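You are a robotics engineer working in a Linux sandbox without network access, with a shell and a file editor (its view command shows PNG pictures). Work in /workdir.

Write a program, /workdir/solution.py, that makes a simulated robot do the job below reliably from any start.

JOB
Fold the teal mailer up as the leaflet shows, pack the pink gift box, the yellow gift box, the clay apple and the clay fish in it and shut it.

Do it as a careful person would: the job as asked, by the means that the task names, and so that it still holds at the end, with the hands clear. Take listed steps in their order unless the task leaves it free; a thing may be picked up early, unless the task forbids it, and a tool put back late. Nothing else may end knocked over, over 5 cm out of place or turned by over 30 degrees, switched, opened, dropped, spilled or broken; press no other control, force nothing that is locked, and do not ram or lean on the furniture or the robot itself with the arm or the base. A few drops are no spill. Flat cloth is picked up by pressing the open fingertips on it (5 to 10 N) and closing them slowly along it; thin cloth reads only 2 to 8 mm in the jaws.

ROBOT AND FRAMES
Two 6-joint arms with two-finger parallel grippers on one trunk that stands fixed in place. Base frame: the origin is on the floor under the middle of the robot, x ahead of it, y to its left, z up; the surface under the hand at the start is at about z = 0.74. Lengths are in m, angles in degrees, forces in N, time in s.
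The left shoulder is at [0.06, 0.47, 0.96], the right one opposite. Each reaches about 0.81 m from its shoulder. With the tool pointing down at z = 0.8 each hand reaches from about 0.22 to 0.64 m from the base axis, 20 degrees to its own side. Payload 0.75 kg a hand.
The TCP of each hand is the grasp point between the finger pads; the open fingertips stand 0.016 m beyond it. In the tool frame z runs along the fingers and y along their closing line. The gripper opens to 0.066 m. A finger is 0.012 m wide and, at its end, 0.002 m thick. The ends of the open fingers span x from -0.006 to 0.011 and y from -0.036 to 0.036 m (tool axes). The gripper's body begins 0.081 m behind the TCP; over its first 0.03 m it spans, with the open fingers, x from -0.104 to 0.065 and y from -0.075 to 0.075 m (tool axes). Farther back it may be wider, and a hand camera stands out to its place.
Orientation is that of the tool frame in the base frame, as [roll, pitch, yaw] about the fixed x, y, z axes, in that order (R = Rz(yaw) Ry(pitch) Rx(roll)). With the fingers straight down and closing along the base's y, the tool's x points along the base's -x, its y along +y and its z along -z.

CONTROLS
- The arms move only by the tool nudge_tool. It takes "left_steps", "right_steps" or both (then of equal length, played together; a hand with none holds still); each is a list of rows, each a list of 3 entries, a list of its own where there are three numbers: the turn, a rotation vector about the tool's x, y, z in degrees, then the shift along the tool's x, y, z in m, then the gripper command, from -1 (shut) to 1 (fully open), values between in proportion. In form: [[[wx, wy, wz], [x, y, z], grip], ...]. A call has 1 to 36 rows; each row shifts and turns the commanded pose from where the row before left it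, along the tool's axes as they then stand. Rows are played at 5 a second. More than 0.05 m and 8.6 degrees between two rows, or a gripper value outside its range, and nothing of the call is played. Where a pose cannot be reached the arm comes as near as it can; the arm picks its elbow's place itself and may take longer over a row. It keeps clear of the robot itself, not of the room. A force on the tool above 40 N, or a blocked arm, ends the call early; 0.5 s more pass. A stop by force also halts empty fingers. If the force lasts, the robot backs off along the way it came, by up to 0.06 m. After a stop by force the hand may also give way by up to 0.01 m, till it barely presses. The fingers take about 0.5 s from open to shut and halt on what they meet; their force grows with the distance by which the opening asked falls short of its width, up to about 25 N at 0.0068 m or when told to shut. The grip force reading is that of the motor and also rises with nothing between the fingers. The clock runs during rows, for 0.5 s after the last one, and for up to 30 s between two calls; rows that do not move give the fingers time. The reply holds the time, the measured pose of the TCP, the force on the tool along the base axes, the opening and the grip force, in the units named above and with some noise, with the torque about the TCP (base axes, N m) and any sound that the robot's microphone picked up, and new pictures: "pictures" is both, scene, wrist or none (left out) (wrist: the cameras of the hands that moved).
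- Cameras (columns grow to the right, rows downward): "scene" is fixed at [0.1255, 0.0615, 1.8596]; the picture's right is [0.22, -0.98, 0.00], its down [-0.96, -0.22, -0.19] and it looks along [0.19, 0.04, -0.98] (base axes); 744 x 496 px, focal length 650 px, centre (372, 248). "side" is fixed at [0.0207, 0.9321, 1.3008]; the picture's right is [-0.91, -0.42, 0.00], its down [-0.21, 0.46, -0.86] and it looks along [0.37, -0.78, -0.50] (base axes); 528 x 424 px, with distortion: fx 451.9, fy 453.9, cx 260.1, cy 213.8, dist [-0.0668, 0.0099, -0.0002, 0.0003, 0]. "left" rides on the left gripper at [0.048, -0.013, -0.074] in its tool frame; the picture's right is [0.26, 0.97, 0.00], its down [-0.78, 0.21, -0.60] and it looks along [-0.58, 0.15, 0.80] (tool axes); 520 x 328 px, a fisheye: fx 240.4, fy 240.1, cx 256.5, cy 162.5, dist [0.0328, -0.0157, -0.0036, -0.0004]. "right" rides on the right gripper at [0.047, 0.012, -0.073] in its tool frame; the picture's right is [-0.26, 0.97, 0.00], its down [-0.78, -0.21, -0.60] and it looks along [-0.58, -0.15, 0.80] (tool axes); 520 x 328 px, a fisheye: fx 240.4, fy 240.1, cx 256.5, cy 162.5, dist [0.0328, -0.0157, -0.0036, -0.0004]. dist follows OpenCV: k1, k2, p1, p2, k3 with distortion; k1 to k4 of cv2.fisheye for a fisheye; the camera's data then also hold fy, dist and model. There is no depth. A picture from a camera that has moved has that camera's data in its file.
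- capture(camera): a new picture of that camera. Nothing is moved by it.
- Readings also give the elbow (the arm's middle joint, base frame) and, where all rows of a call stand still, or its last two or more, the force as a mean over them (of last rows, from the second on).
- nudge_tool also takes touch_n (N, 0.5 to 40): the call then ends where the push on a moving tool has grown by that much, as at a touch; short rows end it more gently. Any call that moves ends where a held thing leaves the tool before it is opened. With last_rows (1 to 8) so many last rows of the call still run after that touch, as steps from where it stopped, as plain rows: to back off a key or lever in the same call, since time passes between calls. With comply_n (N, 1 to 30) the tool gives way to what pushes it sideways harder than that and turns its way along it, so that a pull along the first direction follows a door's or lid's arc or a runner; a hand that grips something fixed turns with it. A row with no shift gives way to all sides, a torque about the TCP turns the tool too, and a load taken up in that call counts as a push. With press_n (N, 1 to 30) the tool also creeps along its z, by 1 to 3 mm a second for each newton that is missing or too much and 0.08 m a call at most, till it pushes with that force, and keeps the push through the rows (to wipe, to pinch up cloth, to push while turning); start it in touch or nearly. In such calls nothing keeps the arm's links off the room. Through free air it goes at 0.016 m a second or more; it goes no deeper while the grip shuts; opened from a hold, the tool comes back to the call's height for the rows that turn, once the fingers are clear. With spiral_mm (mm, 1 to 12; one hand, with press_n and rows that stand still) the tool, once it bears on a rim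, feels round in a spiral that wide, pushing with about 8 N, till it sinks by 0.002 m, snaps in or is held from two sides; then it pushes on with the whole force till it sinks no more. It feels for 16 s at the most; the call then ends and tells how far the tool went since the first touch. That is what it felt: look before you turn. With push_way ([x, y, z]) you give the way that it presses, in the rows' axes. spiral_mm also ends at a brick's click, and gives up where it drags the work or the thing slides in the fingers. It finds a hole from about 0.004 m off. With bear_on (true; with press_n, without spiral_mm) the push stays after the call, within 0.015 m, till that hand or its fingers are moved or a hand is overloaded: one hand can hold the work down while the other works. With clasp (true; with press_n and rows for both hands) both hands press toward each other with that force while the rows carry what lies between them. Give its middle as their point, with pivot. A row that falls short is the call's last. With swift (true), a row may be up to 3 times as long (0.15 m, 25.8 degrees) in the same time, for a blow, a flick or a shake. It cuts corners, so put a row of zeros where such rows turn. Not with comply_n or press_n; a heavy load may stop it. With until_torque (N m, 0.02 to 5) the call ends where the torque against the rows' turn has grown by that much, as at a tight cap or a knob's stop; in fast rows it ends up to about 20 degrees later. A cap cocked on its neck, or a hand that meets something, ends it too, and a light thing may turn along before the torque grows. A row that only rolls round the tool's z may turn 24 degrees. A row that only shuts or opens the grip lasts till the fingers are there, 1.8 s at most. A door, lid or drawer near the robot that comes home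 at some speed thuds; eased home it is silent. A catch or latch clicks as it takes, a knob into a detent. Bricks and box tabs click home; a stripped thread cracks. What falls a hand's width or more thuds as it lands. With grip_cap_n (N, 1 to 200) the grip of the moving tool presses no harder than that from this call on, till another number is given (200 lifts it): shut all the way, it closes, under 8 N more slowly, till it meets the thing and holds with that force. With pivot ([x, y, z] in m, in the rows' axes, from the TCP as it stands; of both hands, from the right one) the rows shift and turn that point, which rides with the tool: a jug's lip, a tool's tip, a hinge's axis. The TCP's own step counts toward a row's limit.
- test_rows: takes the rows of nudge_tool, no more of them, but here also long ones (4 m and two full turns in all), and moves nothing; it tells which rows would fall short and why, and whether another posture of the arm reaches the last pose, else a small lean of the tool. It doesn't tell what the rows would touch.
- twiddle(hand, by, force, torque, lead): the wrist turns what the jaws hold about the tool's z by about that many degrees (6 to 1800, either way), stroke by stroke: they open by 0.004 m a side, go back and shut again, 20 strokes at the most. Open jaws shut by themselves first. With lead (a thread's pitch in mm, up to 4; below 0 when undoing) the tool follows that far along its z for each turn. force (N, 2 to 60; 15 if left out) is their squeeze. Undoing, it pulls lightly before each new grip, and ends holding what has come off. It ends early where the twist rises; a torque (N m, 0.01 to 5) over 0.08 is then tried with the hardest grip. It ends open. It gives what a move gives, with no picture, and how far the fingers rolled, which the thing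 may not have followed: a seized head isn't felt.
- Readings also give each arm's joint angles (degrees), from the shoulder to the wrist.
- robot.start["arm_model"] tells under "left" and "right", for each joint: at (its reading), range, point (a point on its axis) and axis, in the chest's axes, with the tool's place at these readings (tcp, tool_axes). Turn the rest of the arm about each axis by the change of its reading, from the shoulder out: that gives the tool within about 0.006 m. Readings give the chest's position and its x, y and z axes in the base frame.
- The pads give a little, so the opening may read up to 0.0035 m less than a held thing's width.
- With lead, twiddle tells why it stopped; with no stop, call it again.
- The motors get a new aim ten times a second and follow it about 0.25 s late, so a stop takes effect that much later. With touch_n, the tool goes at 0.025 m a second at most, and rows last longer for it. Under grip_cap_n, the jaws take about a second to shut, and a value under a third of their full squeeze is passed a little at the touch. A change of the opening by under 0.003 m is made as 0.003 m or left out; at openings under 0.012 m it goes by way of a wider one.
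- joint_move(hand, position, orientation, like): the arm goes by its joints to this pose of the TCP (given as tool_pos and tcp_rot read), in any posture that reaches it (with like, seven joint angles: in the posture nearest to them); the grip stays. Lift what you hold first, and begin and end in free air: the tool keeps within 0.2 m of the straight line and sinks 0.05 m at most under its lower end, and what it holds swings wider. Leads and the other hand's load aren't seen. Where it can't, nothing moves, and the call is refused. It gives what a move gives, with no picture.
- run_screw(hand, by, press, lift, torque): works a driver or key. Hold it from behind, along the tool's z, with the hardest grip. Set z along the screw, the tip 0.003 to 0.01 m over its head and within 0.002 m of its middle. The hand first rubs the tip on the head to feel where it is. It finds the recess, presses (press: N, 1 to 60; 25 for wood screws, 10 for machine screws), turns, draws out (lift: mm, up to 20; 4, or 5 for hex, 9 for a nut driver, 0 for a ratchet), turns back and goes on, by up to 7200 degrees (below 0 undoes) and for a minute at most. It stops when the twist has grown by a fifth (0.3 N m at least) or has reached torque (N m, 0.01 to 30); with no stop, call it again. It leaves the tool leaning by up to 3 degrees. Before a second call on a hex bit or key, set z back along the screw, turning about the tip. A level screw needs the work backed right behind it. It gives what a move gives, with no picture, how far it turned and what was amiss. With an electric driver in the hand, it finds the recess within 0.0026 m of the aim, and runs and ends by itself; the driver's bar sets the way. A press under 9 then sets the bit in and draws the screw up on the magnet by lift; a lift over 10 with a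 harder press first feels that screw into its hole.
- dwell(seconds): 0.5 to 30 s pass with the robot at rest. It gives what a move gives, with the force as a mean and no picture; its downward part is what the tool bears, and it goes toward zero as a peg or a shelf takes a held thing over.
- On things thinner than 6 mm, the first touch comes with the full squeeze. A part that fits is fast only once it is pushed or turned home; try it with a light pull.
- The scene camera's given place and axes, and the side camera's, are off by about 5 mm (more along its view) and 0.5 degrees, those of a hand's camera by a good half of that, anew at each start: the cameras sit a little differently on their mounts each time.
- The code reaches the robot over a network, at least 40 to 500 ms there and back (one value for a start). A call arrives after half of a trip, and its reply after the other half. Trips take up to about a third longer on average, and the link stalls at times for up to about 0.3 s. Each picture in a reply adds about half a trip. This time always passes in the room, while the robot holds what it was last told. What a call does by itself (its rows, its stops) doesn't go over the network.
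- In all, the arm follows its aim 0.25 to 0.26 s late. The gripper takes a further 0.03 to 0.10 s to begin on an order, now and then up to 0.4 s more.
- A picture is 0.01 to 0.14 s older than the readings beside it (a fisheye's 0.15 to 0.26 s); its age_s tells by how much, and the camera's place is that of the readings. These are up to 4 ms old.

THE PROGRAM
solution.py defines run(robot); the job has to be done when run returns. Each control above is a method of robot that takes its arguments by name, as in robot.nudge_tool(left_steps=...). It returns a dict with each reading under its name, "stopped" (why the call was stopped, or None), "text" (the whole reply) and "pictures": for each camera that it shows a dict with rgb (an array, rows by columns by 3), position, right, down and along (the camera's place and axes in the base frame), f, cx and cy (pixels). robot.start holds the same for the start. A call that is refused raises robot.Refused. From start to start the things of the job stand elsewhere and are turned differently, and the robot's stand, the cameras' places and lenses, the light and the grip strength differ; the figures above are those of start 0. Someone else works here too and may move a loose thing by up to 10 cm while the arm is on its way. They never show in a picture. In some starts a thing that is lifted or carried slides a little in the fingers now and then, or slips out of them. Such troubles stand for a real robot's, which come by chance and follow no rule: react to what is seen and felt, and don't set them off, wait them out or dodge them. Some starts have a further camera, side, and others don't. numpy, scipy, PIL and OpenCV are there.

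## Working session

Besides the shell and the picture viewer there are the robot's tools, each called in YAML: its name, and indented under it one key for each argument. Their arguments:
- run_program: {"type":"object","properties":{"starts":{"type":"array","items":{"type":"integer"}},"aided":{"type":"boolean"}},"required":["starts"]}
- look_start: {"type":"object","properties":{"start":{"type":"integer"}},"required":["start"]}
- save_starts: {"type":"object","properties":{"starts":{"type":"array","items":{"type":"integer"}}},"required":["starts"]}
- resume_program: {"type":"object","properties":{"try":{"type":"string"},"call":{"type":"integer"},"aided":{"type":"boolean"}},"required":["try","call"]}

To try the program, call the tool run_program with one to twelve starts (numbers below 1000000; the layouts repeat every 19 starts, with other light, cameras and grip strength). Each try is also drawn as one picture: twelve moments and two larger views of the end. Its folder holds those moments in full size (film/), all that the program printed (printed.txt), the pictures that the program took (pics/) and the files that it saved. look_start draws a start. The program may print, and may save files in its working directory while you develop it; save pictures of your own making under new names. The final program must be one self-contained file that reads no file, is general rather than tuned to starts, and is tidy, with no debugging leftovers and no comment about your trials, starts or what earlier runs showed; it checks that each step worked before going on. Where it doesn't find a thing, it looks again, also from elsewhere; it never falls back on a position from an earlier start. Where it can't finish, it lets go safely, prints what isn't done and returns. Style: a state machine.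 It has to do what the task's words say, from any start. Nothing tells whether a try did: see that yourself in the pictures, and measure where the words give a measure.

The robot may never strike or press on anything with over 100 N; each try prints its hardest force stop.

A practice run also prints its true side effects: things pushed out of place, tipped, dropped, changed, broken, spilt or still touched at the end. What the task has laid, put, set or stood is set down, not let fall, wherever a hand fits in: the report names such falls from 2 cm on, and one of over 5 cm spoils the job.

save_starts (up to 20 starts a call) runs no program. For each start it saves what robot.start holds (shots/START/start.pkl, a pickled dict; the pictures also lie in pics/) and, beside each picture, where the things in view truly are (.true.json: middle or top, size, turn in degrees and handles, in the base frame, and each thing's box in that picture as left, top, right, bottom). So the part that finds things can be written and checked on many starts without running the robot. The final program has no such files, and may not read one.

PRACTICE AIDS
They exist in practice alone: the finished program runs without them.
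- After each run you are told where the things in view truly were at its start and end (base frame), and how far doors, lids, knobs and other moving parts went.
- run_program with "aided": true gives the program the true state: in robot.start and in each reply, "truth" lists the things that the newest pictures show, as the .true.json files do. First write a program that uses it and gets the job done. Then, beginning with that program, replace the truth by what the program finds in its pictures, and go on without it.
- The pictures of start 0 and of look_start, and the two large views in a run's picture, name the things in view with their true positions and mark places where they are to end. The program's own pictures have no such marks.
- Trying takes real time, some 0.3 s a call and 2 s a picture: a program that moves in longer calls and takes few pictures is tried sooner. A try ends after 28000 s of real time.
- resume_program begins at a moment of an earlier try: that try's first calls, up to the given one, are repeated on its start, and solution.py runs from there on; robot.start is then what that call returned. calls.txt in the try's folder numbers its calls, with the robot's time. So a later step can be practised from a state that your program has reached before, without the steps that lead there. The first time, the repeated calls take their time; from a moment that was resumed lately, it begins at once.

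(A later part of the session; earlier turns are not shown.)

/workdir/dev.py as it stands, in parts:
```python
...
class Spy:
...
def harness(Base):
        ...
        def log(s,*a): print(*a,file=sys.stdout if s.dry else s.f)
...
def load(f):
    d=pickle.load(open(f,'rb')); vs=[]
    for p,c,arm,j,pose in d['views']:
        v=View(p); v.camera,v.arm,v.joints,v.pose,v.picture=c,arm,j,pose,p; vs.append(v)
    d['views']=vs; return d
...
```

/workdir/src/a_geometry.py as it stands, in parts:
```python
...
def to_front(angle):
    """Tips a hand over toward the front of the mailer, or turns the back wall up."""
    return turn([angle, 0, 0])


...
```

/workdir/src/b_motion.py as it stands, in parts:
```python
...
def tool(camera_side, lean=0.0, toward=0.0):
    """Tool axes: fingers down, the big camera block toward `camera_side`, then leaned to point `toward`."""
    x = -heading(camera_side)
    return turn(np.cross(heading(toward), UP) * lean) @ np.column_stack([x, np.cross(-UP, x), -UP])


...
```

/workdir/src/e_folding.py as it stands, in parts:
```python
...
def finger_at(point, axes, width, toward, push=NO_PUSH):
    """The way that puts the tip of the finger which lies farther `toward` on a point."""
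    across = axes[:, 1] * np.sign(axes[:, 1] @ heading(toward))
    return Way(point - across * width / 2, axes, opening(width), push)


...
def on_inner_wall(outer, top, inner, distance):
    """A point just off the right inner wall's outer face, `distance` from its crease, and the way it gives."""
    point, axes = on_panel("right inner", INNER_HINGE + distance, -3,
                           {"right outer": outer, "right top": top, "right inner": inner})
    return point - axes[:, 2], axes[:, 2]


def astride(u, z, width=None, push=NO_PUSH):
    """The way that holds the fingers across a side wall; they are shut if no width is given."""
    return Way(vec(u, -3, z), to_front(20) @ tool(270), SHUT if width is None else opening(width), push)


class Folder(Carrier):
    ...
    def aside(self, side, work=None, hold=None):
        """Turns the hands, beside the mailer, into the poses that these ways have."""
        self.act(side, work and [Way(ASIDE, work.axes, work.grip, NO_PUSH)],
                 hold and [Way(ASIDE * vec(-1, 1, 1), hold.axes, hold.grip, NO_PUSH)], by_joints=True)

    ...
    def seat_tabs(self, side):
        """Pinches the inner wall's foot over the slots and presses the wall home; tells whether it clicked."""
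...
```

```bash
cd /workdir && cat src/d_carrying.py src/f_closing.py src/g_job.py
```

```text
# ---------------------------------------------------------------- carrying

GROUND = Frame.on_table(0, 0, 0)
HAND_CORNERS = np.array([(x, y, z) for xs, ys, zs in (
    ((-32, 22), (-75, 75), (-81,)), ((-104, 65), (-25, 25), (-81, -120)), ((-30, 30), (-32, 32), (-215,)))
    for x in xs for y in ys for z in zs]) - TIP
STAND_EDGE, STAND_TOP = 200.0, 110.0     # the hands keep ahead of the robot's stand or above it
GRIP_HEIGHT, HOVER, TRAVEL = 4.0, 70.0, 125.0
GENTLE_GRIP, FULL_GRIP = 5.0, 200.0
WORK_ZONE = 360.0                        # the things lie farther out than this while the mailer is folded
PARKING = [(x, y) for y in (410, 460) for x in (390, 320, 460)]
DRAG_SPOTS = [(u * su, v * sv) for u, v in ((122, 0), (115, 84), (65, 88), (0, 88), (50, 0))
              for su in SIDES for sv in ENDS] + [(u, 170) for u in (-55, 0, 55)]

Grasp = namedtuple("Grasp", "twist lean")
Grasp.__doc__ = "The angle from a thing's length to the hand's camera block, and the fingers' lean toward that block."
Slot = namedtuple("Slot", "u v twist lean")
SLOTS = {
    "pink gift box": Slot(29, 29, 90, -20),
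    "clay apple": Slot(-36, 30, 0, -20),
    "yellow gift box": Slot(29, -19, 90, 0),
    "clay fish": Slot(-36, -18, 0, 0),
}


def hand_for(name):
    return int(np.sign(SLOTS[name].u))


def is_round(name):
    return THINGS[name].length < 1.15 * THINGS[name].width


def parking_grasps(name):
    twists = range(0, 360, 30) if is_round(name) else range(0, 360, 90) if THINGS[name].square else \
        [twist + off for twist in (0, 180) for off in (0, -30, 30)]
    return [Grasp(twist, lean) for twist in twists for lean in (0, 15, -15, 25, -25, 35, -35)]


def packing_grasps(name):
    slot = SLOTS[name]
    return [Grasp(slot.twist + twist, slot.lean) for twist in range(0, 360, 30 if is_round(name) else 180)]


def grasp_axes(grasp, at):
    return tool(at.heading + grasp.twist, grasp.lean, at.heading + grasp.twist)


def over(at, height):
    return vec(*at.place[:2], height)


class Carrier(Watcher):
    """The moves that carry the four things and slide the flat blank."""

    def __init__(self, robot):
        super().__init__(robot)
        self.lag = dict.fromkeys(SIDES, 11.0)

    def effort(self, name, grasp, at):
        """How awkward it is to hold a thing this way where `at` says; infinite if the hand cannot."""
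        arm, axes = self.arms[hand_for(name)], grasp_axes(grasp, at)
        corners = Frame(over(at, GRIP_HEIGHT), axes)(HAND_CORNERS)
        postures = [arm.joints_for(GROUND(over(at, height)), axes, NEUTRAL) for height in (GRIP_HEIGHT, TRAVEL)]
        if any(q is None or q[1] > 66 or abs(q[3]) > 100 or q[4] < 15 or abs(q[5]) > 160 for q in postures) \
                or np.any((corners[:, 0] < STAND_EDGE) & (corners[:, 2] < STAND_TOP)):
            return np.inf
        fingers = at.place[:2] + np.outer((-38, 38), axes[:2, 1])
        crowding = sum(np.maximum(48 - np.linalg.norm(fingers - other.place[:2], axis=1), 0).sum()
                       for other_name, other in self.things.items() if other_name != name)
        askew = 0 if is_round(name) else abs(wrap(grasp.twist, 90))
        return abs(grasp.lean) + askew + 0.1 * abs(postures[0][5]) + 4 * crowding \
            + 0.3 * max(corners[:, 0].max() - 520, 0)

    def easiest(self, name, grasps, at):
        efforts = [self.effort(name, grasp, at) for grasp in grasps]
        return grasps[int(np.argmin(efforts))] if np.isfinite(min(efforts)) else None

    def hover(self, name, grasps):
        """Brings a hand over a thing, until its camera confirms the place; gives the grasp and its axes."""
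        side = hand_for(name)
        for _ in range(4):
            before = self.things.pop(name)
            grasp = self.easiest(name, grasps, before)
            if grasp is None:
                raise Stopped(f"the {name} is out of reach")
            self.go(GROUND, {side: [Way(over(before, TRAVEL), grasp_axes(grasp, before), OPEN, NO_PUSH)]}, by_joints=True)
            self.go(GROUND, {side: [Way(over(before, HOVER)), Way()]})
            at = self.view(SIDES[side]).spot(name, before.place[:2], (140, 140), cell=1.0)
            if at is None:
                raise Stopped(f"the {name} is not where it was")
            twisted = 0 if is_round(name) else wrap(at.heading - before.heading, 180)
            self.things[name] = at = at._replace(heading=before.heading + twisted)
            if np.linalg.norm(at.place - before.place) < 15 and abs(twisted) < 15:
                return grasp, grasp_axes(grasp, at)
        raise Stopped(f"the {name} does not lie still")

    def pick(self, name, grasps):
        """Takes a thing gently and lifts it; gives the grasp."""
        side = hand_for(name)
        grasp, axes = self.hover(name, grasps)
        at = self.things.pop(name)
        self.go(GROUND, {side: [Way(over(at, 32), axes), Way(over(at, 14)), Way()]}, step=12)
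        if GROUND.local(self.arms[side].pose.origin)[2] > 18:
            raise Stopped(f"the fingers came down on the {name}")
        self.go(GROUND, {side: [Way(over(at, GRIP_HEIGHT)), Way()]}, step=5)
        self.go(GROUND, {side: [Way(grip=SHUT)] + [Way()] * 5}, grip_cap_n=GENTLE_GRIP)
        self.check_hold(name)
        self.go(GROUND, {side: [Way(over(at, 20)), Way(over(at, TRAVEL))]}, step=20)
        self.check_hold(name)
        return grasp

    def check_hold(self, name):
        if not THINGS[name].width - 14 < self.arms[hand_for(name)].width < THINGS[name].length + 7:
            raise Stopped(f"the {name} is not in the fingers")

    def set_down(self, name, frame, tip, axes):
        """Lowers the held thing from travelling height until it stands, lets go and rises again."""
        side = hand_for(name)
        above = Way(vec(*tip[:2], TRAVEL), axes)
        self.go(frame, {side: [above, Way(tip + 12 * UP)]}, step=20)
        self.check_hold(name)
        self.go(frame, {side: [Way(tip, push=-1.5 * UP), Way(), Way()]}, step=4)
        free = opening(min(self.arms[side].width + 14, FULL_OPENING))
        self.arms[side].grip = free
        self.go(frame, {side: [Way()] * 4}, grip_cap_n=FULL_GRIP)
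        self.go(frame, {side: [Way(tip + 25 * UP, push=NO_PUSH), above]}, step=20)

    def park(self, name):
        """Moves a thing out of the hands' way, to where it is easily taken for packing."""
        side = hand_for(name)
        grasp = self.pick(name, parking_grasps(name))
        places = [Sighting(GROUND(vec(x, -side * y, 0)), way) for x, y in PARKING for way in range(0, 360, 30)]

        def cost(at):
            nearest = min((np.linalg.norm(other.place - at.place) for other in self.things.values()), default=np.inf)
            return self.effort(name, grasp, at) + 10 * max(100 - nearest, 0) + 0.3 * abs(at.place[1]) \
                + min(self.effort(name, later, at) for later in packing_grasps(name))

        at = min(places, key=cost)
        self.go(GROUND, {side: [Way(over(at, TRAVEL), grasp_axes(grasp, at))]}, by_joints=True)
        self.set_down(name, GROUND, over(at, GRIP_HEIGHT), grasp_axes(grasp, at))
        self.things[name] = at

    def pack(self, name):
        """Sets a thing on its place in the mailer."""
        side, slot = hand_for(name), SLOTS[name]
        self.pick(name, packing_grasps(name))
        axes = tool(270, slot.lean, 270)
        beside = Way(vec(side * ASIDE[0], slot.v - 20, TRAVEL), axes)
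        self.go(self.mailer, {side: [beside]}, by_joints=True)
        self.check_hold(name)
        self.set_down(name, self.mailer, vec(slot.u, slot.v, BOARD + GRIP_HEIGHT), axes)
        self.view(SIDES[side])
        self.packed.add(name)
        self.go(self.mailer, {side: [beside]})
        self.look()

    def slide_blank(self, goal):
        """Slides the blank toward a place with a fingertip of each hand; these lag, so they go a little far."""
        start, flat = self.mailer, self.folds["back"] < 10
        twist, shift = np.clip(wrap(goal.yaw - start.yaw), -40, 40), goal.origin - start.origin
        stages = [Frame.on_table(*(start.origin + shift * share)[:2], start.yaw + twist * share)
                  for share in np.linspace(0, 1, 6)]
        axes = {side: AHEAD.axes @ mirrored(Way(axes=tool(90 if flat else 0, 30, 180)), side).axes for side in SIDES}

        def leverage(side, spot):
            track = np.array([stage(spot) for stage in stages])
            if track[:, 0].min() < 280 or any(self.arms[side].joints_for(tip, axes[side], NEUTRAL) is None
                                              for tip in [*track, track[-1] + vec(20, 0, 0)]):
                return -np.inf
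            return np.min([-side * (tip - stage.origin)[1] for tip, stage in zip(track, stages)])

        choice = [vec(u, v, BOARD) for u, v in DRAG_SPOTS if flat or v == 0]
        spots = {side: max(choice, key=lambda spot: leverage(side, spot)) for side in SIDES}
        drifts = {side: stages[-1](spot) - start(spot) for side, spot in spots.items()}
        ahead = {side: drift / max(np.linalg.norm(drift), 6) for side, drift in drifts.items()}

        def tip(side, stage, height=0.0, force=0.0, pull=0.0):
            lead = ahead[side] * self.lag[side] * (stage is not start)
            return Way(stage(spots[side]) + lead + height * UP, axes[side], SHUT, force * (pull * ahead[side] - UP))

        def play(*ways, **options):
            self.go(Frame(), {side: [tip(side, *way) for way in ways] for side in SIDES}, **options)

        play((start, 110), by_joints=True)
        play((start, 11), step=20)
        play((start, 0, 3), (start, 0, 8), (start, 0, 8), step=3)
        play(*[(stage, 0, 8, 0.3) for stage in stages], (stages[-1], 0, 8), (stages[-1], 0, 8), step=6)
        play((stages[-1], 5), (stages[-1], 110), step=20)
        self.shape = Shape(stages[-1], self.folds)
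        self.look()
        for side, spot in spots.items():
            self.lag[side] = np.clip(self.lag[side] + 0.6 * (stages[-1](spot) - self.mailer(spot)) @ ahead[side], 0, 25)


# ---------------------------------------------------------------- shutting

LEVEL = tool(0, 74, 180)                 # fingers nearly level, pointing in from the right and closing along v
BACK_SET = 88.0                          # where the latched side walls hold the back wall
LID_LENGTH = TUCK_HINGE - LID_HINGE


def on_lid(lid, u, height, ahead):
    """A point `height` from the lid's hinge and `ahead` of its middle plane, toward the inside."""
    return panel_frames({"back": BACK_SET, "lid": lid})["lid"](vec(u, LID_HINGE + height, BOARD / 2 + ahead))


def along_lid(lid):
    return to_front(BACK_SET + lid - 90) @ LEVEL


class Closer(Folder):
    """The moves that fold the lid's flaps and shut it."""

    def bend_tuck(self, side):
        """Pinches the tuck flap from the side and turns it about its crease."""
        lid = self.folds["lid"]

        def flap(tuck, u, width):
            tip = on_lid(lid, u, LID_LENGTH + 30 * cosd(tuck), 30 * sind(tuck))
            return Way(tip, to_front(BACK_SET + lid + tuck - 90) @ tool(0, 90, 180), opening(width), NO_PUSH)

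        tuck = self.folds["tuck"]
        self.aside(side, flap(tuck, 0, 60))
        self.act(side, [flap(tuck, 150, 60), flap(tuck, 42, 60)])
        self.squeeze(side, [flap(tuck, 42, width) for width in (45, 30, 15, 0, 0, 0)])
        self.squeeze(side, [flap(angle, 42, 0) for angle in np.linspace(tuck, 108, 9)[1:]])
        self.wait(4)
        self.squeeze(side, [flap(angle, 42, 0) for angle in (90, 75, 62)])
        self.act(side, [flap(62, 42, 24), Way(), Way()])
        self.act(side, [flap(62, 150, 24), Way(ASIDE)])

    def flatten_wing(self, side):
        """Pushes one wing round with a finger, and pinches it flat against the lid."""
        lid = self.folds["lid"]

        def wing(angle, gap=2.5, force=4):
            give = np.interp(angle, (0, 15, 45, 90, 135, 150), (0, 13, 15, 11, 5, 3))
            ahead = 35 * sind(angle) - gap * cosd(angle) + give
            width = max(44 * (angle <= 90), ahead + 6)
            tip = on_lid(lid, WING_HINGE + 35 * cosd(angle) + gap * sind(angle), 45, ahead - width / 2)
            return Way(tip, along_lid(lid), opening(width), -force * vec(sind(angle), cosd(angle), 0))

        start = wing(0, 26, 0)
        self.aside(side, start)
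        self.act(side, [start._replace(tip=start.tip + vec(50, 0, 0)), start])
        self.act(side, [wing(0, force=0), wing(15), wing(30), wing(45)], step=6)
        self.act(side, [wing(angle) for angle in (60, 75, 90)], step=6)
        self.squeeze(side, [wing(angle) for angle in (105, 120, 135)], step=5)
        self.squeeze(side, [wing(150, force=0), Way(on_lid(lid, 48, 47, 2), grip=SHUT)] + [Way()] * 3, step=5)
        self.wait(10)

    def free_wing(self, side, lid):
        """Slides the fingers off a flattened wing."""
        self.act(side, [Way(on_lid(lid, 48, 47, 5), along_lid(lid), opening(22), NO_PUSH), Way(), Way()])
        self.act(side, [Way(on_lid(lid, 70, 49, 8), grip=opening(34)), Way(on_lid(lid, 100, 52, 8))], step=8)
        self.act(side, [Way(on_lid(lid, 150, 52, 8)), Way(ASIDE)])

    def tip_lid(self, side, far=48):
        """Swings the lid forward while it is pinched, bearing down on the mailer through it."""
        self.squeeze(side, [Way(on_lid(lid, 48, 47, 2), along_lid(lid), push=-7 * UP)
                            for lid in np.linspace(self.folds["lid"], far, 7)], step=6, swing=5)
        self.wait(5)
        self.squeeze(side, [Way(on_lid(lid, 48, 47, 2), along_lid(lid), push=-3 * UP) for lid in (40, 30)], step=6)

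    def tuck_in(self, side):
        """Forks the lid's front edge, one fingertip on the lid and one on the tuck flap, and leads the flap in."""
        upright = tool(180, 16, 180)

        def fork(lid, tuck, reach=35, lift=0.0, down=0, back=0):
            tilt = BACK_SET + lid - 90
            down_lid, down_tuck = vec(0, sind(tilt), -cosd(tilt)), vec(0, -sind(tilt + tuck), cosd(tilt + tuck))
            front = on_lid(lid, -42, LID_LENGTH, 0) + down_tuck * reach + to_front(-90) @ down_tuck * 2
            rear = on_lid(lid, -42, LID_LENGTH, -2)
            if tilt > (180 - tuck) / 2:
                rear = rear + down_lid * reach
            else:
                rear = rear + down_lid * max(0, (rear - front)[2]) / cosd(tilt)
                rear = vec(-42, rear[1] + 2, front[2])
            across = rear - front
            return Way((front + rear) / 2 + lift * UP, to_front(bearing(across[1:])) @ upright,
                       opening(np.linalg.norm(across)), vec(0, back, -down))

        def press(lid, reach, lean, force):
            return finger_at(on_lid(lid, -42, LID_LENGTH - reach, -2), to_front(lean) @ upright, FULL_OPENING, 90,
                             -force * UP)

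        def stop(gap, force=0, u=-62, z=40):
            return Way(vec(u, WALL_HINGE + 11 + gap, z), to_front(-22) @ tool(90, 50, 0), SHUT, vec(0, -force, 0))

        lid, tuck = self.folds["lid"], self.folds["tuck"]
        self.aside(side, fork(lid, tuck), stop(0))
        self.act(side, [Way(ASIDE + 80 * UP), fork(lid, tuck, lift=30), fork(lid, tuck, lift=8)],
                 [stop(30, u=-200, z=100)])
        self.act(side, [fork(angle, tuck + 6, down=2) for angle in np.linspace(lid, 54, 5)], step=5)
        self.act(side, hold=[stop(24, u=-90, z=50), stop(12), stop(0), Way()], step=12)
        self.squeeze(side, [fork(54, angle, down=3, back=force) for angle, force in ((80, 2), (95, 4), (108, 4), (120, 4))],
                     [stop(0, force) for force in (2, 4, 4, 4)], step=4, swing=4)
        self.squeeze(side, [fork(angle, 120, down=4, back=4) for angle in (60, 66)], step=3)
        self.squeeze(side, [fork(74, 112, 25, down=4, back=2)], [stop(0, 2)], step=3)
        self.act(side, [press(75, 25, 15, 4), Way()], [stop(0)], step=4)
        self.act(side, [press(82, 28, 8, 5), press(92, 30, 0, 6)], step=4)
        self.act(side, [press(92, 30, 0, 12), Way(), Way()], [stop(20), stop(30, u=-200, z=100), Way(ASIDE * vec(-1, 1, 1))])
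        self.wait(10)
        self.act(side, [Way(push=NO_PUSH), Way(vec(-20, -55, 110)), Way(ASIDE)])
        self.look({"lid": (20, 91, 93), "tuck": (40, 88, 110)})

    def fold_flaps(self, side):
        """Folds one wing in, and the tuck flap too if it is still flat; after the second wing, tips the lid."""
        wing, other = (f"{SIDES[s]} wing" for s in (side, -side))
        expected = {wing: (0, 100, 130), "lid": (-25, self.folds["lid"], 50)}
        self.hold_wall(side)
        if self.folds["tuck"] < 35:
            self.bend_tuck(side)
            expected["tuck"] = (0, 60, 100)
        self.flatten_wing(side)
        if self.folds[other] < 60:
            self.free_wing(side, self.folds["lid"])
            self.release_wall(side)
        else:
            self.release_wall(side)
            self.tip_lid(side)
            self.free_wing(side, 30)
            expected["lid"] = (-25, 24, 60)
        self.look(expected)


# ---------------------------------------------------------------- the state machine

NEAR_PLACE = Frame.on_table(383, -92, -90)   # here the flat lid stays clear of the leaflet
WORK_PLACE = Frame.on_table(388, 0, -90)     # here the hands stay clear of the robot's stand
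TRIES = {"slide_blank": 10, "park": 5, "pack": 5}


class Job(Closer):
    """What has been seen and felt decides the next state; each state ends by looking at what it has done."""

    def __init__(self, robot):
        super().__init__(robot)
        self.tries = Counter()

    def off(self, place, reach, twist):
        """Whether the blank still has to be slid to a place; the longer that takes, the less exact it need be."""
        slack = 1 + 0.25 * max(self.tries["slide_blank", place] - 3, 0)
        return np.any(np.abs(self.mailer.origin - place.origin)[:2] > np.multiply(reach, slack)) \
            or abs(wrap(self.mailer.yaw - place.yaw)) > twist * slack

    def next_state(self):
        if self.shape is None:
            return ("survey",)
        folds, loose = self.folds, [name for name in SLOTS if name not in self.packed]
        if any(name not in self.things for name in loose):
            return ("find_things",)
        for name in sorted(loose, key=lambda name: -abs(self.things[name].place[1])):
            at = self.things[name]
            if abs(at.place[1]) < WORK_ZONE or self.easiest(name, packing_grasps(name), at) is None:
                return "park", name
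        if folds["back"] < 15:
            if self.off(NEAR_PLACE, (10, 20), 6):
                return "slide_blank", NEAR_PLACE
            if folds["lid"] + folds["back"] < 6:
                return ("crease_lid",)
            return ("crease_front",) if folds["front"] < 8 else ("lift_lid",)
        if folds["front"] < 55:
            return ("slide_blank", WORK_PLACE) if self.off(WORK_PLACE, (10, 20), 4) else ("raise_front",)
        if folds["back"] < 60:
            return ("raise_back",)
        for side in SIDES:
            if side not in self.latched and min(folds[f"{SIDES[side]} {end} ear"] for end in ENDS.values()) < 60:
                return "fold_ears", side
        for side in (-1, 1):
            if side not in self.latched:
                return "fold_side", side
        if loose:
            return "pack", loose[0]
        for side in SIDES:
            if folds[f"{SIDES[side]} wing"] < 60:
                return "fold_flaps", side
        if folds["lid"] < 85:
            return "tuck_in", 1
        return None

    def survey(self):
        self.both(AHEAD, [LOOKOUTS[0]], by_joints=True)
        self.shape = search(self.view("scene"), Shape(Frame.on_table(360, 0, -90), {}), range(-180, 180, 6), 250)
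        if self.gauge() < 0.7:
            self.shape = None

    def find_things(self):
        self.seek([name for name in SLOTS if name not in self.packed and name not in self.things])

    def recover(self, reason):
        """Lets go, draws both hands back along their fingers and looks at where things stand."""
        print("interrupted:", reason)
        for arm in self.arms.values():
            arm.relax()
            arm.grip = max(arm.grip, opening(min(arm.width + 20, FULL_OPENING)))
        self.move(GROUND, {side: [Way()] * 4 for side in SIDES}, grip_cap_n=FULL_GRIP)
        for side, arm in self.arms.items():
            at = GROUND.inverse() @ arm.pose
            if at.origin[2] < TRAVEL:
                back = at.origin - at.axes[:, 2] * 70
                self.move(GROUND, {side: [Way(back), Way(vec(*back[:2], max(back[2], TRAVEL)))]}, step=15)
        self.look()

    def run(self):
        while state := self.next_state():
            self.tries[state] += 1
            if self.tries[state] > TRIES.get(state[0], 3):
                raise Trouble(f"{state[0]} did not work")
            try:
                getattr(self, state[0])(*state[1:])
            except Stopped as reason:
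                self.recover(reason)
```

```bash
cd /workdir && cat src/c_seeing.py src/c_watching.py; cat sv st bk pv
```

```text
# ---------------------------------------------------------------- pictures

BEIGE = vec(215, 205, 170)               # each picture's colours are scaled so that the table has this one
THING_HEIGHT = 19.0

Thing = namedtuple("Thing", "hue width length square")
Thing.__doc__ = "Bounds on the logs of green over red and of blue over green, the size, and whether it is a box."
THINGS = {
    "pink gift box": Thing(((-0.55, -0.16), (-0.12, 0.2)), 42, 52, True),
    "yellow gift box": Thing(((-0.32, 0.0), (-3, -0.5)), 42, 52, True),
    "clay fish": Thing(((0.13, 1.0), (0.06, 0.6)), 29, 48, False),
    "clay apple": Thing(((-3, -0.48), (-0.45, 0.2)), 38, 41, False),
}
Sighting = namedtuple("Sighting", "place heading")


def table_grid(centre, reach, cell, height=0.0):
    """Points on a level plane: x grows with the row and y with the column."""
    x, y = np.meshgrid(*(np.arange(-r, r + 0.1, cell) + c for c, r in zip(centre, reach)), indexing="ij")
    return np.stack([x, y, np.full_like(x, TABLE + height)], -1)


def edge_samples(spacing=7.0):
    """Points along all panels' edges, in flat coordinates: the points, the edges' directions and the panels."""
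    rows = []
    for number, panel in enumerate(PANELS.values()):
        for a, b in zip(panel.outline, np.roll(panel.outline, -1, 0)):
            count = int(np.ceil(np.linalg.norm(b - a) / spacing))
            rows += [(a + (b - a) * k / count, unit(b - a), number, k > 0) for k in range(count)]
    return tuple(np.array(column) for column in zip(*rows))


EDGE_POINTS, EDGE_WAYS, EDGE_PANELS, NO_CORNER = edge_samples()


class Shape:
    """The mailer at some place and with some folds."""

    def __init__(self, mailer, folds):
        self.mailer, self.folds = mailer, folds
        frames = [mailer @ frame for frame in panel_frames(folds).values()]
        self.origins, self.axes = np.array([f.origin for f in frames]), np.array([f.axes for f in frames])

    def __call__(self, points, panels=EDGE_PANELS):
        return np.einsum("nij,nj->ni", self.axes[panels], points) + self.origins[panels]

    def changed(self, change):
        """A copy with amounts added to x, y and yaw, and to folds by their names."""
        x, y = self.mailer.origin[:2] + [change.get("x", 0), change.get("y", 0)]
        return Shape(Frame.on_table(x, y, self.mailer.yaw + change.get("yaw", 0)),
                     {name: self.folds.get(name, 0.0) + change.get(name, 0) for name in PANELS})


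class View:
    """A picture with its lens, its camera's place in the base frame, and what its pixels show."""

    def __init__(self, picture):
        self.given = self.pose = Frame(np.array(picture["position"]) * 1000, Rotation.from_matrix(
            np.column_stack([picture["right"], picture["down"], picture["along"]])).as_matrix())
        self.focal, self.centre = vec(picture["f"], picture.get("fy", picture["f"])), vec(picture["cx"], picture["cy"])
        self.lens = picture["dist"] if picture.get("model") == "fisheye" else None
        rgb = cv2.GaussianBlur(picture["rgb"].astype(np.float32), (0, 0), 0.8)
        colours = self.sample(rgb, table_grid((420, 0), (150, 480), 6)).reshape(-1, 3)
        red, green, blue = colours.T
        colours = colours[(red > 70) & (green > 0.7 * red) & (green < 1.25 * red) & (blue > 0.55 * green)]
        if len(colours):
            rgb *= BEIGE / np.median(colours[colours[:, 0] > 0.8 * np.median(colours[:, 0])], 0)
        self.red = rgb[..., 0]
        self.hue = np.diff(np.log(rgb + 6), axis=2)
        self.teal = self.shows(((0.36, 3), (-0.25, 0.08)))
        self.dark = (rgb.max(2) < 88) & ~self.teal
        self.table = self.shows(((-0.16, 0.08), (-0.34, -0.08))) & ~self.dark
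        self.evidence = self.teal - 1.0 * ((self.red > 80) & ~self.teal)

    def shows(self, bounds):
        low, high = np.transpose(bounds)
        return np.all((self.hue > low) & (self.hue < high), axis=2)

    def project(self, points, pose=None):
        """The columns and rows at which points show; whole numbers are the middles of pixels."""
        p = (pose or self.pose).local(points)
        across = np.hypot(p[..., 0], p[..., 1]) + 1e-9
        if self.lens is None:
            radius = across / np.maximum(p[..., 2], 1)
        else:
            angle = np.minimum(np.arctan2(across, p[..., 2]), 1.35)
            radius = angle * np.polyval([*self.lens[::-1], 1], angle ** 2)
        return p[..., :2] * (radius / across)[..., None] * self.focal + self.centre - 0.5

    def sample(self, image, points):
        """The values that an image of this view has at a grid of points."""
        return self.pick(image, self.project(points))

    @staticmethod
    def pick(image, pixels):
        return cv2.remap(image.astype(np.float32), pixels.astype(np.float32), None, cv2.INTER_LINEAR)

    def draw(self, shape):
        """The pixels that a shape would cover."""
        mask = np.zeros(self.red.shape, np.uint8)
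        pixels = np.round(self.project(shape(EDGE_POINTS)) * 8).astype(np.int32)
        for outline in np.split(pixels, np.flatnonzero(np.diff(EDGE_PANELS)) + 1):
            cv2.fillPoly(mask, [outline], 1, shift=3)
        return mask

    def score(self, shape):
        """How many more teal pixels than other bright ones the shape covers, as an area in mm2."""
        scale = np.linalg.norm(self.pose.origin - shape.mailer.origin) / self.focal[0]
        return cv2.sumElems(cv2.copyTo(self.evidence, self.draw(shape)))[0] * scale ** 2

    def misfit(self, shape):
        """The share of the shape's pixels that are not teal, plus that of teal ones which stick out of it."""
        mask = self.draw(shape)
        inner, outer = cv2.erode(mask, np.ones((5, 5))) > 0, cv2.dilate(mask, np.ones((5, 5))) > 0
        blobs = cv2.connectedComponents(self.teal.astype(np.uint8))[1]
        joined = np.isin(blobs, blobs[inner & self.teal])
        wrong = np.sum(inner & self.table) + np.sum(joined & ~outer)
        return wrong / max(np.sum(inner & self.teal), 1)

    def marks(self, shape, reach):
        """Pairs points of the shape's outline with the nearest edges from teal to bright in the picture.

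        Gives the points and their panels, and the edges' pixels and normals.
        """
        middle = self.project(shape(EDGE_POINTS))
        along = self.project(shape(EDGE_POINTS + EDGE_WAYS)) - middle
        normals = along[:, ::-1] * (1, -1) / (np.linalg.norm(along, axis=1)[:, None] + 1e-9)
        covered = self.pick(self.draw(shape), middle[:, None] + normals[:, None] * vec(-2.2, 2.2)[:, None]) > 0.5
        normals[covered[:, 1]] *= -1
        face = np.sign(np.sum((self.project(shape(EDGE_POINTS + UP)) - middle) * normals, 1))
        points = EDGE_POINTS + face[:, None] * UP * BOARD / 2
        keep = (covered[:, 0] != covered[:, 1]) & NO_CORNER
        points, panels, normals = points[keep], EDGE_PANELS[keep], normals[keep]
        if not len(points):
            return points, panels, normals, normals
        steps = np.arange(-reach - 3, reach + 3.1, 0.5)
        start = self.project(shape(points, panels))
        lines = start[:, None] + normals[:, None] * steps[:, None]
        teal, red = self.pick(self.teal, lines), self.pick(self.red, lines)
        valid = (teal[:, :-12] > 0.5) & (teal[:, 12:] < 0.5) & (red[:, 12:] > np.maximum(red[:, :-12] + 35, 80))
        strength = valid * (red[:, 8:-4] - red[:, 4:-8]) / (1 + (steps[6:-6] / reach) ** 2)
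        around = strength.argmax(1)[:, None] + np.arange(13)
        rise = np.maximum(np.diff(np.take_along_axis(red, around, 1)), 0) ** 2 + 1e-9
        pixels = start + normals * (np.sum(rise * (steps[around[:, 1:]] - 0.25), 1) / rise.sum(1))[:, None]
        found = strength.max(1) > 10
        return points[found], panels[found], pixels[found], normals[found]

    def spot(self, name, centre=(430, 0), reach=(250, 590), level=0.0, cell=2.0):
        """Finds one of the things around a place, on a level; gives its middle and the way of its length."""
        thing = THINGS[name]
        colour = self.shows(thing.hue) & ~self.dark
        heights = (1, THING_HEIGHT - 1) if thing.square else (7, 12)
        grids = [table_grid(centre, reach, cell, level + height) for height in heights]
        low, high = (self.sample(colour, grid) > 0.5 for grid in grids)
        plain = self.sample(self.table | self.teal, grids[0]) > 0.5
        hidden = self.sample(1 - self.dark, grids[0]) < 0.5
        count, blobs, stats, _ = cv2.connectedComponentsWithStats(
            cv2.morphologyEx((low | high).astype(np.uint8), cv2.MORPH_CLOSE, disc(4 / cell)))
        found = []
        for blob in 1 + np.flatnonzero(stats[1:, cv2.CC_STAT_AREA] * cell ** 2 > 350):
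            seen = hull(low & (blobs == blob)), hull(high & (blobs == blob))
            footprint, whole = seen[0] & seen[1], seen[0] | seen[1]
            points = grids[0][footprint > 0][:, :2]
            area = thing.width * thing.length * (1 if thing.square else 0.75)
            fullness = len(points) * cell ** 2 / area
            rim = cv2.dilate(whole, disc(9 / cell)) > cv2.dilate(whole, disc(3 / cell))
            if not 0.55 < fullness < 1.45 or np.mean(plain[rim]) < 0.55 or np.mean(high[footprint > 0]) < 0.4:
                continue
            middle, sides, angle = cv2.minAreaRect(points.astype(np.float32))
            way = angle + 90 * (sides[1] > sides[0])
            if not thing.square:
                middle, way = points.mean(0), bearing(np.linalg.eigh(np.cov(points.T))[1][:, 1])
            found.append((abs(fullness - 1) + np.mean(hidden[rim]), Sighting(vec(*middle, TABLE + level), way)))
        return min(found, key=lambda pair: pair[0])[1] if found else None


def disc(radius):
    return cv2.getStructuringElement(cv2.MORPH_ELLIPSE, (2 * int(round(radius)) + 1,) * 2)


def hull(mask):
    filled = np.zeros(mask.shape, np.uint8)
    if mask.any():
        cv2.fillConvexPoly(filled, cv2.convexHull(cv2.findNonZero(mask.astype(np.uint8))), 1)
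    return filled


def search(view, shape, turns, reach):
    """The best of all places within `reach` for the shape, turned by each of `turns`."""
    for _ in range(2):
        grid = table_grid(shape.mailer.origin[:2], (330 + reach,) * 2, 5.0)
        evidence, margin, options = view.sample(view.evidence, grid), int(reach / 5), []
        for yaw in turns:
            pattern = view.sample(view.draw(shape.changed({"yaw": yaw})), grid[margin:-margin, margin:-margin])
            _, score, _, (column, row) = cv2.minMaxLoc(cv2.matchTemplate(evidence, pattern, cv2.TM_CCORR))
            options.append((score, 5 * (row - margin), 5 * (column - margin), yaw))
        shape = shape.changed(dict(zip(("x", "y", "yaw"), max(options)[1:])))
        turns, reach = range(-4, 5, 2), 30
    return shape


def fit_edges(views, arrange, spreads, reaches):
    """Adjusts unknowns, each expected within its spread of zero, until the outlines lie on the pictures' edges.

    `arrange` turns the unknowns into the shape and the cameras' poses. Gives the unknowns, and the share of the
    outline's points that fit well.
    """
    def misses(values):
        shape, poses = arrange(values * spreads)
        return np.concatenate([np.sum((view.project(shape(points, panels), pose) - pixels) * normals, 1)
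                               for view, pose, (points, panels, pixels, normals) in zip(views, poses, marks)])

    values, identity = np.zeros(len(spreads)), np.eye(len(spreads))
    for reach in reaches:
        shape, poses = arrange(values * spreads)
        for view, pose in zip(views, poses):
            view.pose = pose
        marks = [view.marks(shape, reach) for view in views]
        left = misses(values)
        slopes = np.column_stack([(misses(values + row / 50) - left) * 50 for row in identity])
        for _ in range(8):
            weighted = slopes.T * 0.25 / (max(reach / 5, 0.7) ** 2 + left ** 2)
            step = -np.linalg.solve(weighted @ slopes + identity, weighted @ left + values)
            values, left = values + step, left + slopes @ step
    return values * spreads, np.sum(np.abs(left) < 1.5) / max(len(left), 30)


def follow(views, shape, loose, ranges):
    """Finds the shape again: folds in `ranges` may lie anywhere in theirs, those in `loose` near their values."""
    def best(name, changes):
        scores = [sum(view.score(shape.changed({name: change})) for view in views) - 2 * abs(change)
                  for change in changes]
        return shape.changed({name: changes[int(np.argmax(scores))]})

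    for stride in (8, 4):
        for name, (low, high) in ranges.items():
            shape = best(name, np.r_[0, np.arange(low, high + 1, stride) - shape.folds.get(name, 0)])
        for name, size in (("x", 0.5), ("y", 0.5), ("yaw", 0.25)):
            shape = best(name, np.arange(-4, 5) * stride * size)
    spreads = {"x": 6, "y": 6, "yaw": 3, **loose, **dict.fromkeys(ranges, 8)}
    poses = [view.pose for view in views]
    values, _ = fit_edges(views, lambda v: (shape.changed(dict(zip(spreads, v))), poses),
                             np.array(list(spreads.values()), float), (12, 8, 5, 3, 3))
    return shape.changed(dict(zip(spreads, values)))


# ---------------------------------------------------------------- looking

AHEAD = Frame.on_table(0, 0, -90)        # the axes of a mailer that squarely faces the robot
ASIDE = vec(240, -20, 130)               # where a hand can turn freely beside the mailer
NO_PUSH = np.zeros(3)
WATCHING = Way(vec(240, -30, 180), about_z(8) @ tool(90, 48, 180), OPEN, NO_PUSH)
BEHIND = Way(vec(235, 85, 150), about_z(34) @ tool(90, 55, 180), OPEN, NO_PUSH)
GAUGING = [Way(vec(200, -10, 230), tool(180, 22, 180)), Way(vec(250, 0, 110), tool(180, 52, 180)),
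           Way(vec(160, 40, 120), tool(235, 10, 225)), Way(vec(160, -40, 140), tool(140, 4, 140)),
           Way(vec(140, -60, 110), tool(70, 16, 140)), BEHIND, WATCHING]
LOOKOUTS = [Way(vec(480, 310, 240), tool(90), OPEN, NO_PUSH), Way(vec(330, 400, 260), tool(90, 15, 90), OPEN, NO_PUSH),
            Way(vec(170, 330, 290), tool(90, 15, 90), OPEN, NO_PUSH)]
CAMERAS = {"right": 1, "left": -1, "scene": None}
SCENE_ERRORS = vec(5, 5, 10, 0.5, 0.5, 0.5)                                 # likely sizes, as true_pose takes them
ARM_ERRORS = vec(3, 3, 6, 0.3, 0.3, 0.3, 0.7, 0.7, 0.7, 4, 2, 4, 3, 3, 2)
LOOSE = {"front": 2, "back": 3, "lid": 3, "tuck": 2, "left wing": 2, "right wing": 2}


def mirrored(way, side):
    """A way that is written for the right side of the mailer, for that side or the left one."""
    flip = vec(side, 1, 1)
    return Way(None if way.tip is None else way.tip * flip,
               None if way.axes is None else way.axes * flip[:, None] * vec(1, side, 1),
               way.grip, None if way.push is None else way.push * flip)


def true_pose(view, errors):
    """Where a camera truly was, given the errors of its mount and, on a hand, of the arm's joints and base."""
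    pose = view.given @ Frame(errors[:3], turn(errors[3:6]))
    if view.arm is None:
        return pose
    true, read = view.arm.chain(view.joints + errors[6:12])[0], view.arm.chain(view.joints)[0]
    return Frame(errors[12:]) @ true @ read.inverse() @ pose


class Watcher(Hands):
    """Keeps track of the mailer's place and folds, and of what the arms' and cameras' data are off by."""

    def __init__(self, robot):
        super().__init__(robot)
        self.errors = dict.fromkeys(CAMERAS, np.zeros(len(ARM_ERRORS)))
        self.shape, self.things, self.latched, self.packed = None, {}, set(), set()

    @property
    def mailer(self):
        return self.shape.mailer

    @property
    def folds(self):
        return {name: self.shape.folds.get(name, 0.0) for name in PANELS}

    @property
    def stance(self):
        """A place near the mailer's, square to the robot, which both hands can look at."""
        x, y, _ = self.mailer.origin
        return Frame.on_table(np.clip(x, 350, 390), np.clip(y * 0.7, -110, 110), -90)

    def assume(self, folds):
        self.shape = Shape(self.mailer, {**self.folds, **folds})

    def go(self, frame, ways, **options):
        if not self.move(frame, ways, **options):
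            raise Stopped(self.reply["stopped"] or "a pose was out of reach")

    def both(self, frame, ways, **options):
        """Moves the hands as each other's mirror image."""
        self.go(frame, {side: [mirrored(way, side) for way in ways] for side in SIDES}, **options)

    def view(self, camera):
        view = View(self.robot.capture(camera=camera)["pictures"][camera])
        view.camera, view.arm = camera, self.arms.get(CAMERAS[camera])
        view.joints = view.arm and view.arm.joints
        view.pose = true_pose(view, self.errors[camera])
        return view

    def calibrate(self, views):
        """Finds what the arms and cameras are off by from views of the flat blank; tells how well they fit."""
        def split(values):
            parts = np.split(values, np.cumsum([3, len(ARM_ERRORS), len(ARM_ERRORS)]))
            return self.shape.changed(dict(zip(("x", "y", "yaw"), parts[0]))), dict(zip(CAMERAS, parts[1:]))

        def arrange(values):
            shape, errors = split(values)
            return shape, [true_pose(view, errors[view.camera]) for view in views]

        spreads = np.r_[15, 15, 2, ARM_ERRORS, ARM_ERRORS, SCENE_ERRORS]
        values, good = fit_edges(views, arrange, spreads, (36, 26, 18, 12, 8, 5, 3, 3))
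        self.shape, self.errors = split(values)
        for arm in self.arms.values():
            _, offsets, arm.shift = np.split(self.errors[arm.name], [6, 12])
            arm.aim, arm.offsets = arm.aim + offsets - arm.offsets, offsets
        return good

    def gauge(self):
        """Takes pictures of the flat blank from many poses of the hands, and calibrates by them."""
        views = []
        for way in GAUGING:
            self.both(self.stance, [way], by_joints=True)
            views += [self.view("right"), self.view("left")]
        views.append(self.view("scene"))
        self.shape = search(views[-1], self.shape, range(-30, 31, 6), 120)
        return self.calibrate(views)

    def locate(self, views, expected=None):
        """Finds the mailer again in views, of which the scene camera's is the last.

        `expected` gives, for the folds that have been worked, the least, the likely and the largest angle.
        """
        ranges = {name: (low, high) for name, (low, _, high) in (expected or {}).items()}
        self.assume({name: likely for name, (_, likely, _) in (expected or {}).items()})
        shape = follow(views, self.shape, LOOSE, ranges)
        if views[-1].misfit(shape) > 0.06:
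            moved = follow(views, search(views[-1], shape, range(-60, 61, 6), 140), LOOSE, ranges)
            shape = min((shape, moved), key=views[-1].misfit)
        self.shape = shape

    def look(self, expected=None):
        """Looks at the mailer from both sides and from above; after a fold, from its back corners as well."""
        views = []
        for way in (BEHIND, WATCHING) if expected else (WATCHING,):
            self.both(self.stance, [way], by_joints=True)
            if self.adrift:
                self.realign()
            views += [self.view("right"), self.view("left")]
        views.append(self.view("scene"))
        self.locate(views, expected)
        return views

    def seek(self, names):
        """Looks all over the table for things, from further places while one of them is missing."""
        for way in LOOKOUTS:
            self.both(AHEAD, [way], by_joints=True)
            for camera, side in reversed(CAMERAS.items()):
                view = self.view(camera)
                area = ((480, 0), (280, 590)) if side is None else ((450, view.pose.origin[1]), (250, 240))
                self.things.update({name: at for name in names if (at := view.spot(name, *area))})
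                names = [name for name in names if name not in self.things]
                if not names:
                    return
        raise Trouble(f"the {names[0]} is nowhere to be seen")
#!/bin/bash
# sv run [n]: last lines of a side-wall log, short
r=$(ls -d /workdir/runs/${1}* | tail -1); tail -${2:-30} $r/log.txt | sed -E "s/ rw=-?[0-9]+| lw=-?[0-9]+| t0//g; s/,74[0-9]\]/]/; s/\['heard: /[/; s/; the commanded pose[^]]*//" | cut -c1-${3:-185}
#!/bin/bash
# st run [pattern]: states, looks and troubles of a run
for r in $(ls -d /workdir/runs/${1}*); do echo "# $(basename $r)"; grep -aE "=====|LOOK|TRUE|RECOVER|STOPPED|Trouble|Error|File|click|CAL" $r/log.txt | sed -E "s/<dev.Frame[^>]*>//; s/[(),']//g; s/ =====/ ==/; s/ \[-?[0-9]+\.[0-9] -?[0-9]+\.[0-9] -?[0-9]+\.[0-9] -?[0-9].*//; s/LOOK [a-z_]*:[0-9]*/SEE/; s/ +TRUE/   T/; s/ t0 / /; s/ 74[0-9]\]/]/" | awk -v from=${2:-0} '/^[0-9]/{on=($1>=from)} on' | cut -c1-${3:-170}; done
#!/bin/bash
# keeps a copy of src under the number of the next run
n=$(( 10#$(ls /workdir/runs | tail -1 | cut -c1-3) + 1 )); mkdir -p /workdir/bak/$n; cp /workdir/src/*.py /workdir/dev.py /workdir/bak/$n/; echo "next run $n"
#!/bin/bash
# pv cam cols scale [run] [from] [to]
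r=$(ls -d /workdir/runs/${4:-}* | tail -1)
cd $r/pics; python3 /workdir/sheet.py /workdir/view/$1.png $2 $3 $(ls *_$1.png | sed -n "${5:-2},${6:-\$}p")
```

```bash
cd /workdir && tail -2 runs/074*/calls.txt | cut -c1-200 && cat > solution.py <<'EOF'
import sys; sys.path.insert(0,'/workdir')
from dev import *
def run(robot):
    d=harness(Job)(robot,('074_start10',289))
    s=-1; d.snap='scene side'
    def over(outer, top, inner, distance, force, lean, width=None):
        point, normal = on_inner_wall(outer, top, inner, distance)
        return finger_at(point + vec(1, 0, 0), to_front(20) @ tool(270, lean, 180), width or 98 - point[0], 180, normal * force)
    d.aside(s, over(40, 40, 30, 20, 0, 15, 45))
    d.act(s, [Way(vec(185, -3, 95)), over(36, 58, 5, 12, 0, 15, 45)], step=20)
    for w in [(55,60,5,12,1,15,45),(75,63,6,13,2,15,45),(90,68,8,15,3,15,40)]: d.act(s,[over(*w)],step=6)
    for w in [(90,82,14,18,5,14),(90,90,30,22,6,11),(90,90,55,26,5,6)]: d.act(s,[over(*w)],step=3)
    d.act(s, [astride(81, 36, 34)], step=4)
    d.act(s, [astride(80, 10, 36), Way()], step=4)
    d.log('clicks',d.seat_tabs(s))
EOF
python3 -c "
import pickle;H=pickle.load(open('/workdir/runs/074_start10/hist.pkl','rb'));print(sorted(H)[-4:])"
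```

```text
288 648.7 s capture
289 648.8 s capture
[286, 287, 288, 289]
```

resume_program:
  try: "074_start10"
  call: 289
  aided: true

```text
start 10: the program ran to its end; ended at 701 s after 69 calls; force stops 0; side effects: mailer front is still touched; picture: runs/075_start10/film.png
truly, at the start (base frame, m): teal mailer middle [0.314, -0.118, 0.741], turned -111.0 degrees; pink gift box middle [0.31, -0.484, 0.749], turned -121.0 degrees; teal mailer inside top [0.318, -0.119, 0.743], turned -111.0 degrees; yellow gift box middle [0.462, -0.36, 0.749], turned -48.0 degrees; clay apple middle [0.441, 0.187, 0.749], turned 59.0 degrees; clay fish middle [0.343, 0.286, 0.75], turned 96.0 degrees; teal mailer left front ear middle [0.275, 0.022, 0.741], turned to -0.0 degrees (shut 90.0, open 0.0); teal mailer right back ear middle [0.353, -0.258, 0.741], turned to 0.0 degrees (shut 90.0, open 0.0); teal mailer right lid wing middle [0.441, -0.278, 0.741], turned to 0.0 degrees (shut 90.0, open 0.0); teal mailer left wall top middle [0.371, 0.028, 0.741], turned to 0.0 degrees (shut 90.0, open 0.0); teal mailer left outer wall middle [0.359, -0.003, 0.741], turned to -0.0 degrees (shut 90.0, open 0.0); teal mailer left inner wall middle [0.382, 0.058, 0.741], turned to 0.0 degrees (shut 90.0, open 0.0); teal mailer right wall top middle [0.257, -0.263, 0.741], turned to 0.0 degrees (shut 90.0, open 0.0); teal mailer right outer wall middle [0.269, -0.232, 0.741], turned to -0.0 degrees (shut 90.0, open 0.0); teal mailer right inner wall middle [0.246, -0.293, 0.741], turned to 0.0 degrees (shut 90.0, open 0.0); teal mailer lid middle [0.477, -0.181, 0.741], turned to -0.0 degrees (shut 90.0, open 0.0)
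truly, at the end (base frame, m): teal mailer middle [0.402, -0.004, 0.742], turned -87.0 degrees; pink gift box middle [0.31, -0.484, 0.749], turned -121.0 degrees; teal mailer inside top [0.406, -0.003, 0.743], turned -87.0 degrees; clay apple middle [0.322, 0.456, 0.749], turned 126.0 degrees; clay fish middle [0.394, 0.407, 0.75], turned 92.0 degrees; teal mailer left wall top middle [0.398, 0.087, 0.801], turned to 89.8 degrees (shut 90.0, open 0.0); teal mailer right front ear middle [0.373, -0.097, 0.77], turned to 85.2 degrees (shut 90.0, open 0.0); teal mailer front wall middle [0.343, -0.006, 0.771], turned to 89.0 degrees (shut 90.0, open 0.0); teal mailer left lid wing middle [0.45, 0.103, 0.859], turned to -0.9 degrees (shut 90.0, open 0.0); teal mailer left inner wall middle [0.398, 0.083, 0.772], turned to 89.5 degrees (shut 90.0, open 0.0); teal mailer left outer wall middle [0.398, 0.09, 0.771], turned to 89.5 degrees (shut 90.0, open 0.0); teal mailer left front ear middle [0.365, 0.085, 0.77], turned to 89.5 degrees (shut 90.0, open 0.0); teal mailer right outer wall middle [0.408, -0.126, 0.742], turned to 0.6 degrees (shut 90.0, open 0.0); teal mailer right back ear middle [0.44, -0.092, 0.771], turned to 88.9 degrees (shut 90.0, open 0.0); teal mailer lid middle [0.455, -0.001, 0.857], turned to 10.1 degrees (shut 90.0, open 0.0); teal mailer right wall top middle [0.409, -0.159, 0.742], turned to 0.1 degrees (shut 90.0, open 0.0)
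truly, parts that move: teal mailer left front ear turns from 90 (shut) to 0 (open) degrees: -0 at the start, -0 to 90.1 on the way, 89.5 at the end; teal mailer right back ear turns from 90 (shut) to 0 (open) degrees: 0 at the start, 0 to 89 on the way, 88.9 at the end; teal mailer right lid wing turns from 90 (shut) to 0 (open) degrees: 0 at the start, 0 to 0 on the way, 0 at the end; teal mailer left wall top turns from 90 (shut) to 0 (open) degrees: 0 at the start, 0 to 102.7 on the way, 89.8 at the end; teal mailer left outer wall turns from 90 (shut) to 0 (open) degrees: -0 at the start, -0 to 90.4 on the way, 89.5 at the end; teal mailer left inner wall turns from 90 (shut) to 0 (open) degrees: 0 at the start, 0 to 110.2 on the way, 89.5 at the end; teal mailer right wall top turns from 90 (shut) to 0 (open) degrees: 0 at the start, 0 to 0.1 on the way, 0.1 at the end; teal mailer right outer wall turns from 90 (shut) to 0 (open) degrees: -0 at the start, -0 to 0.8 on the way, 0.6 at the end
```

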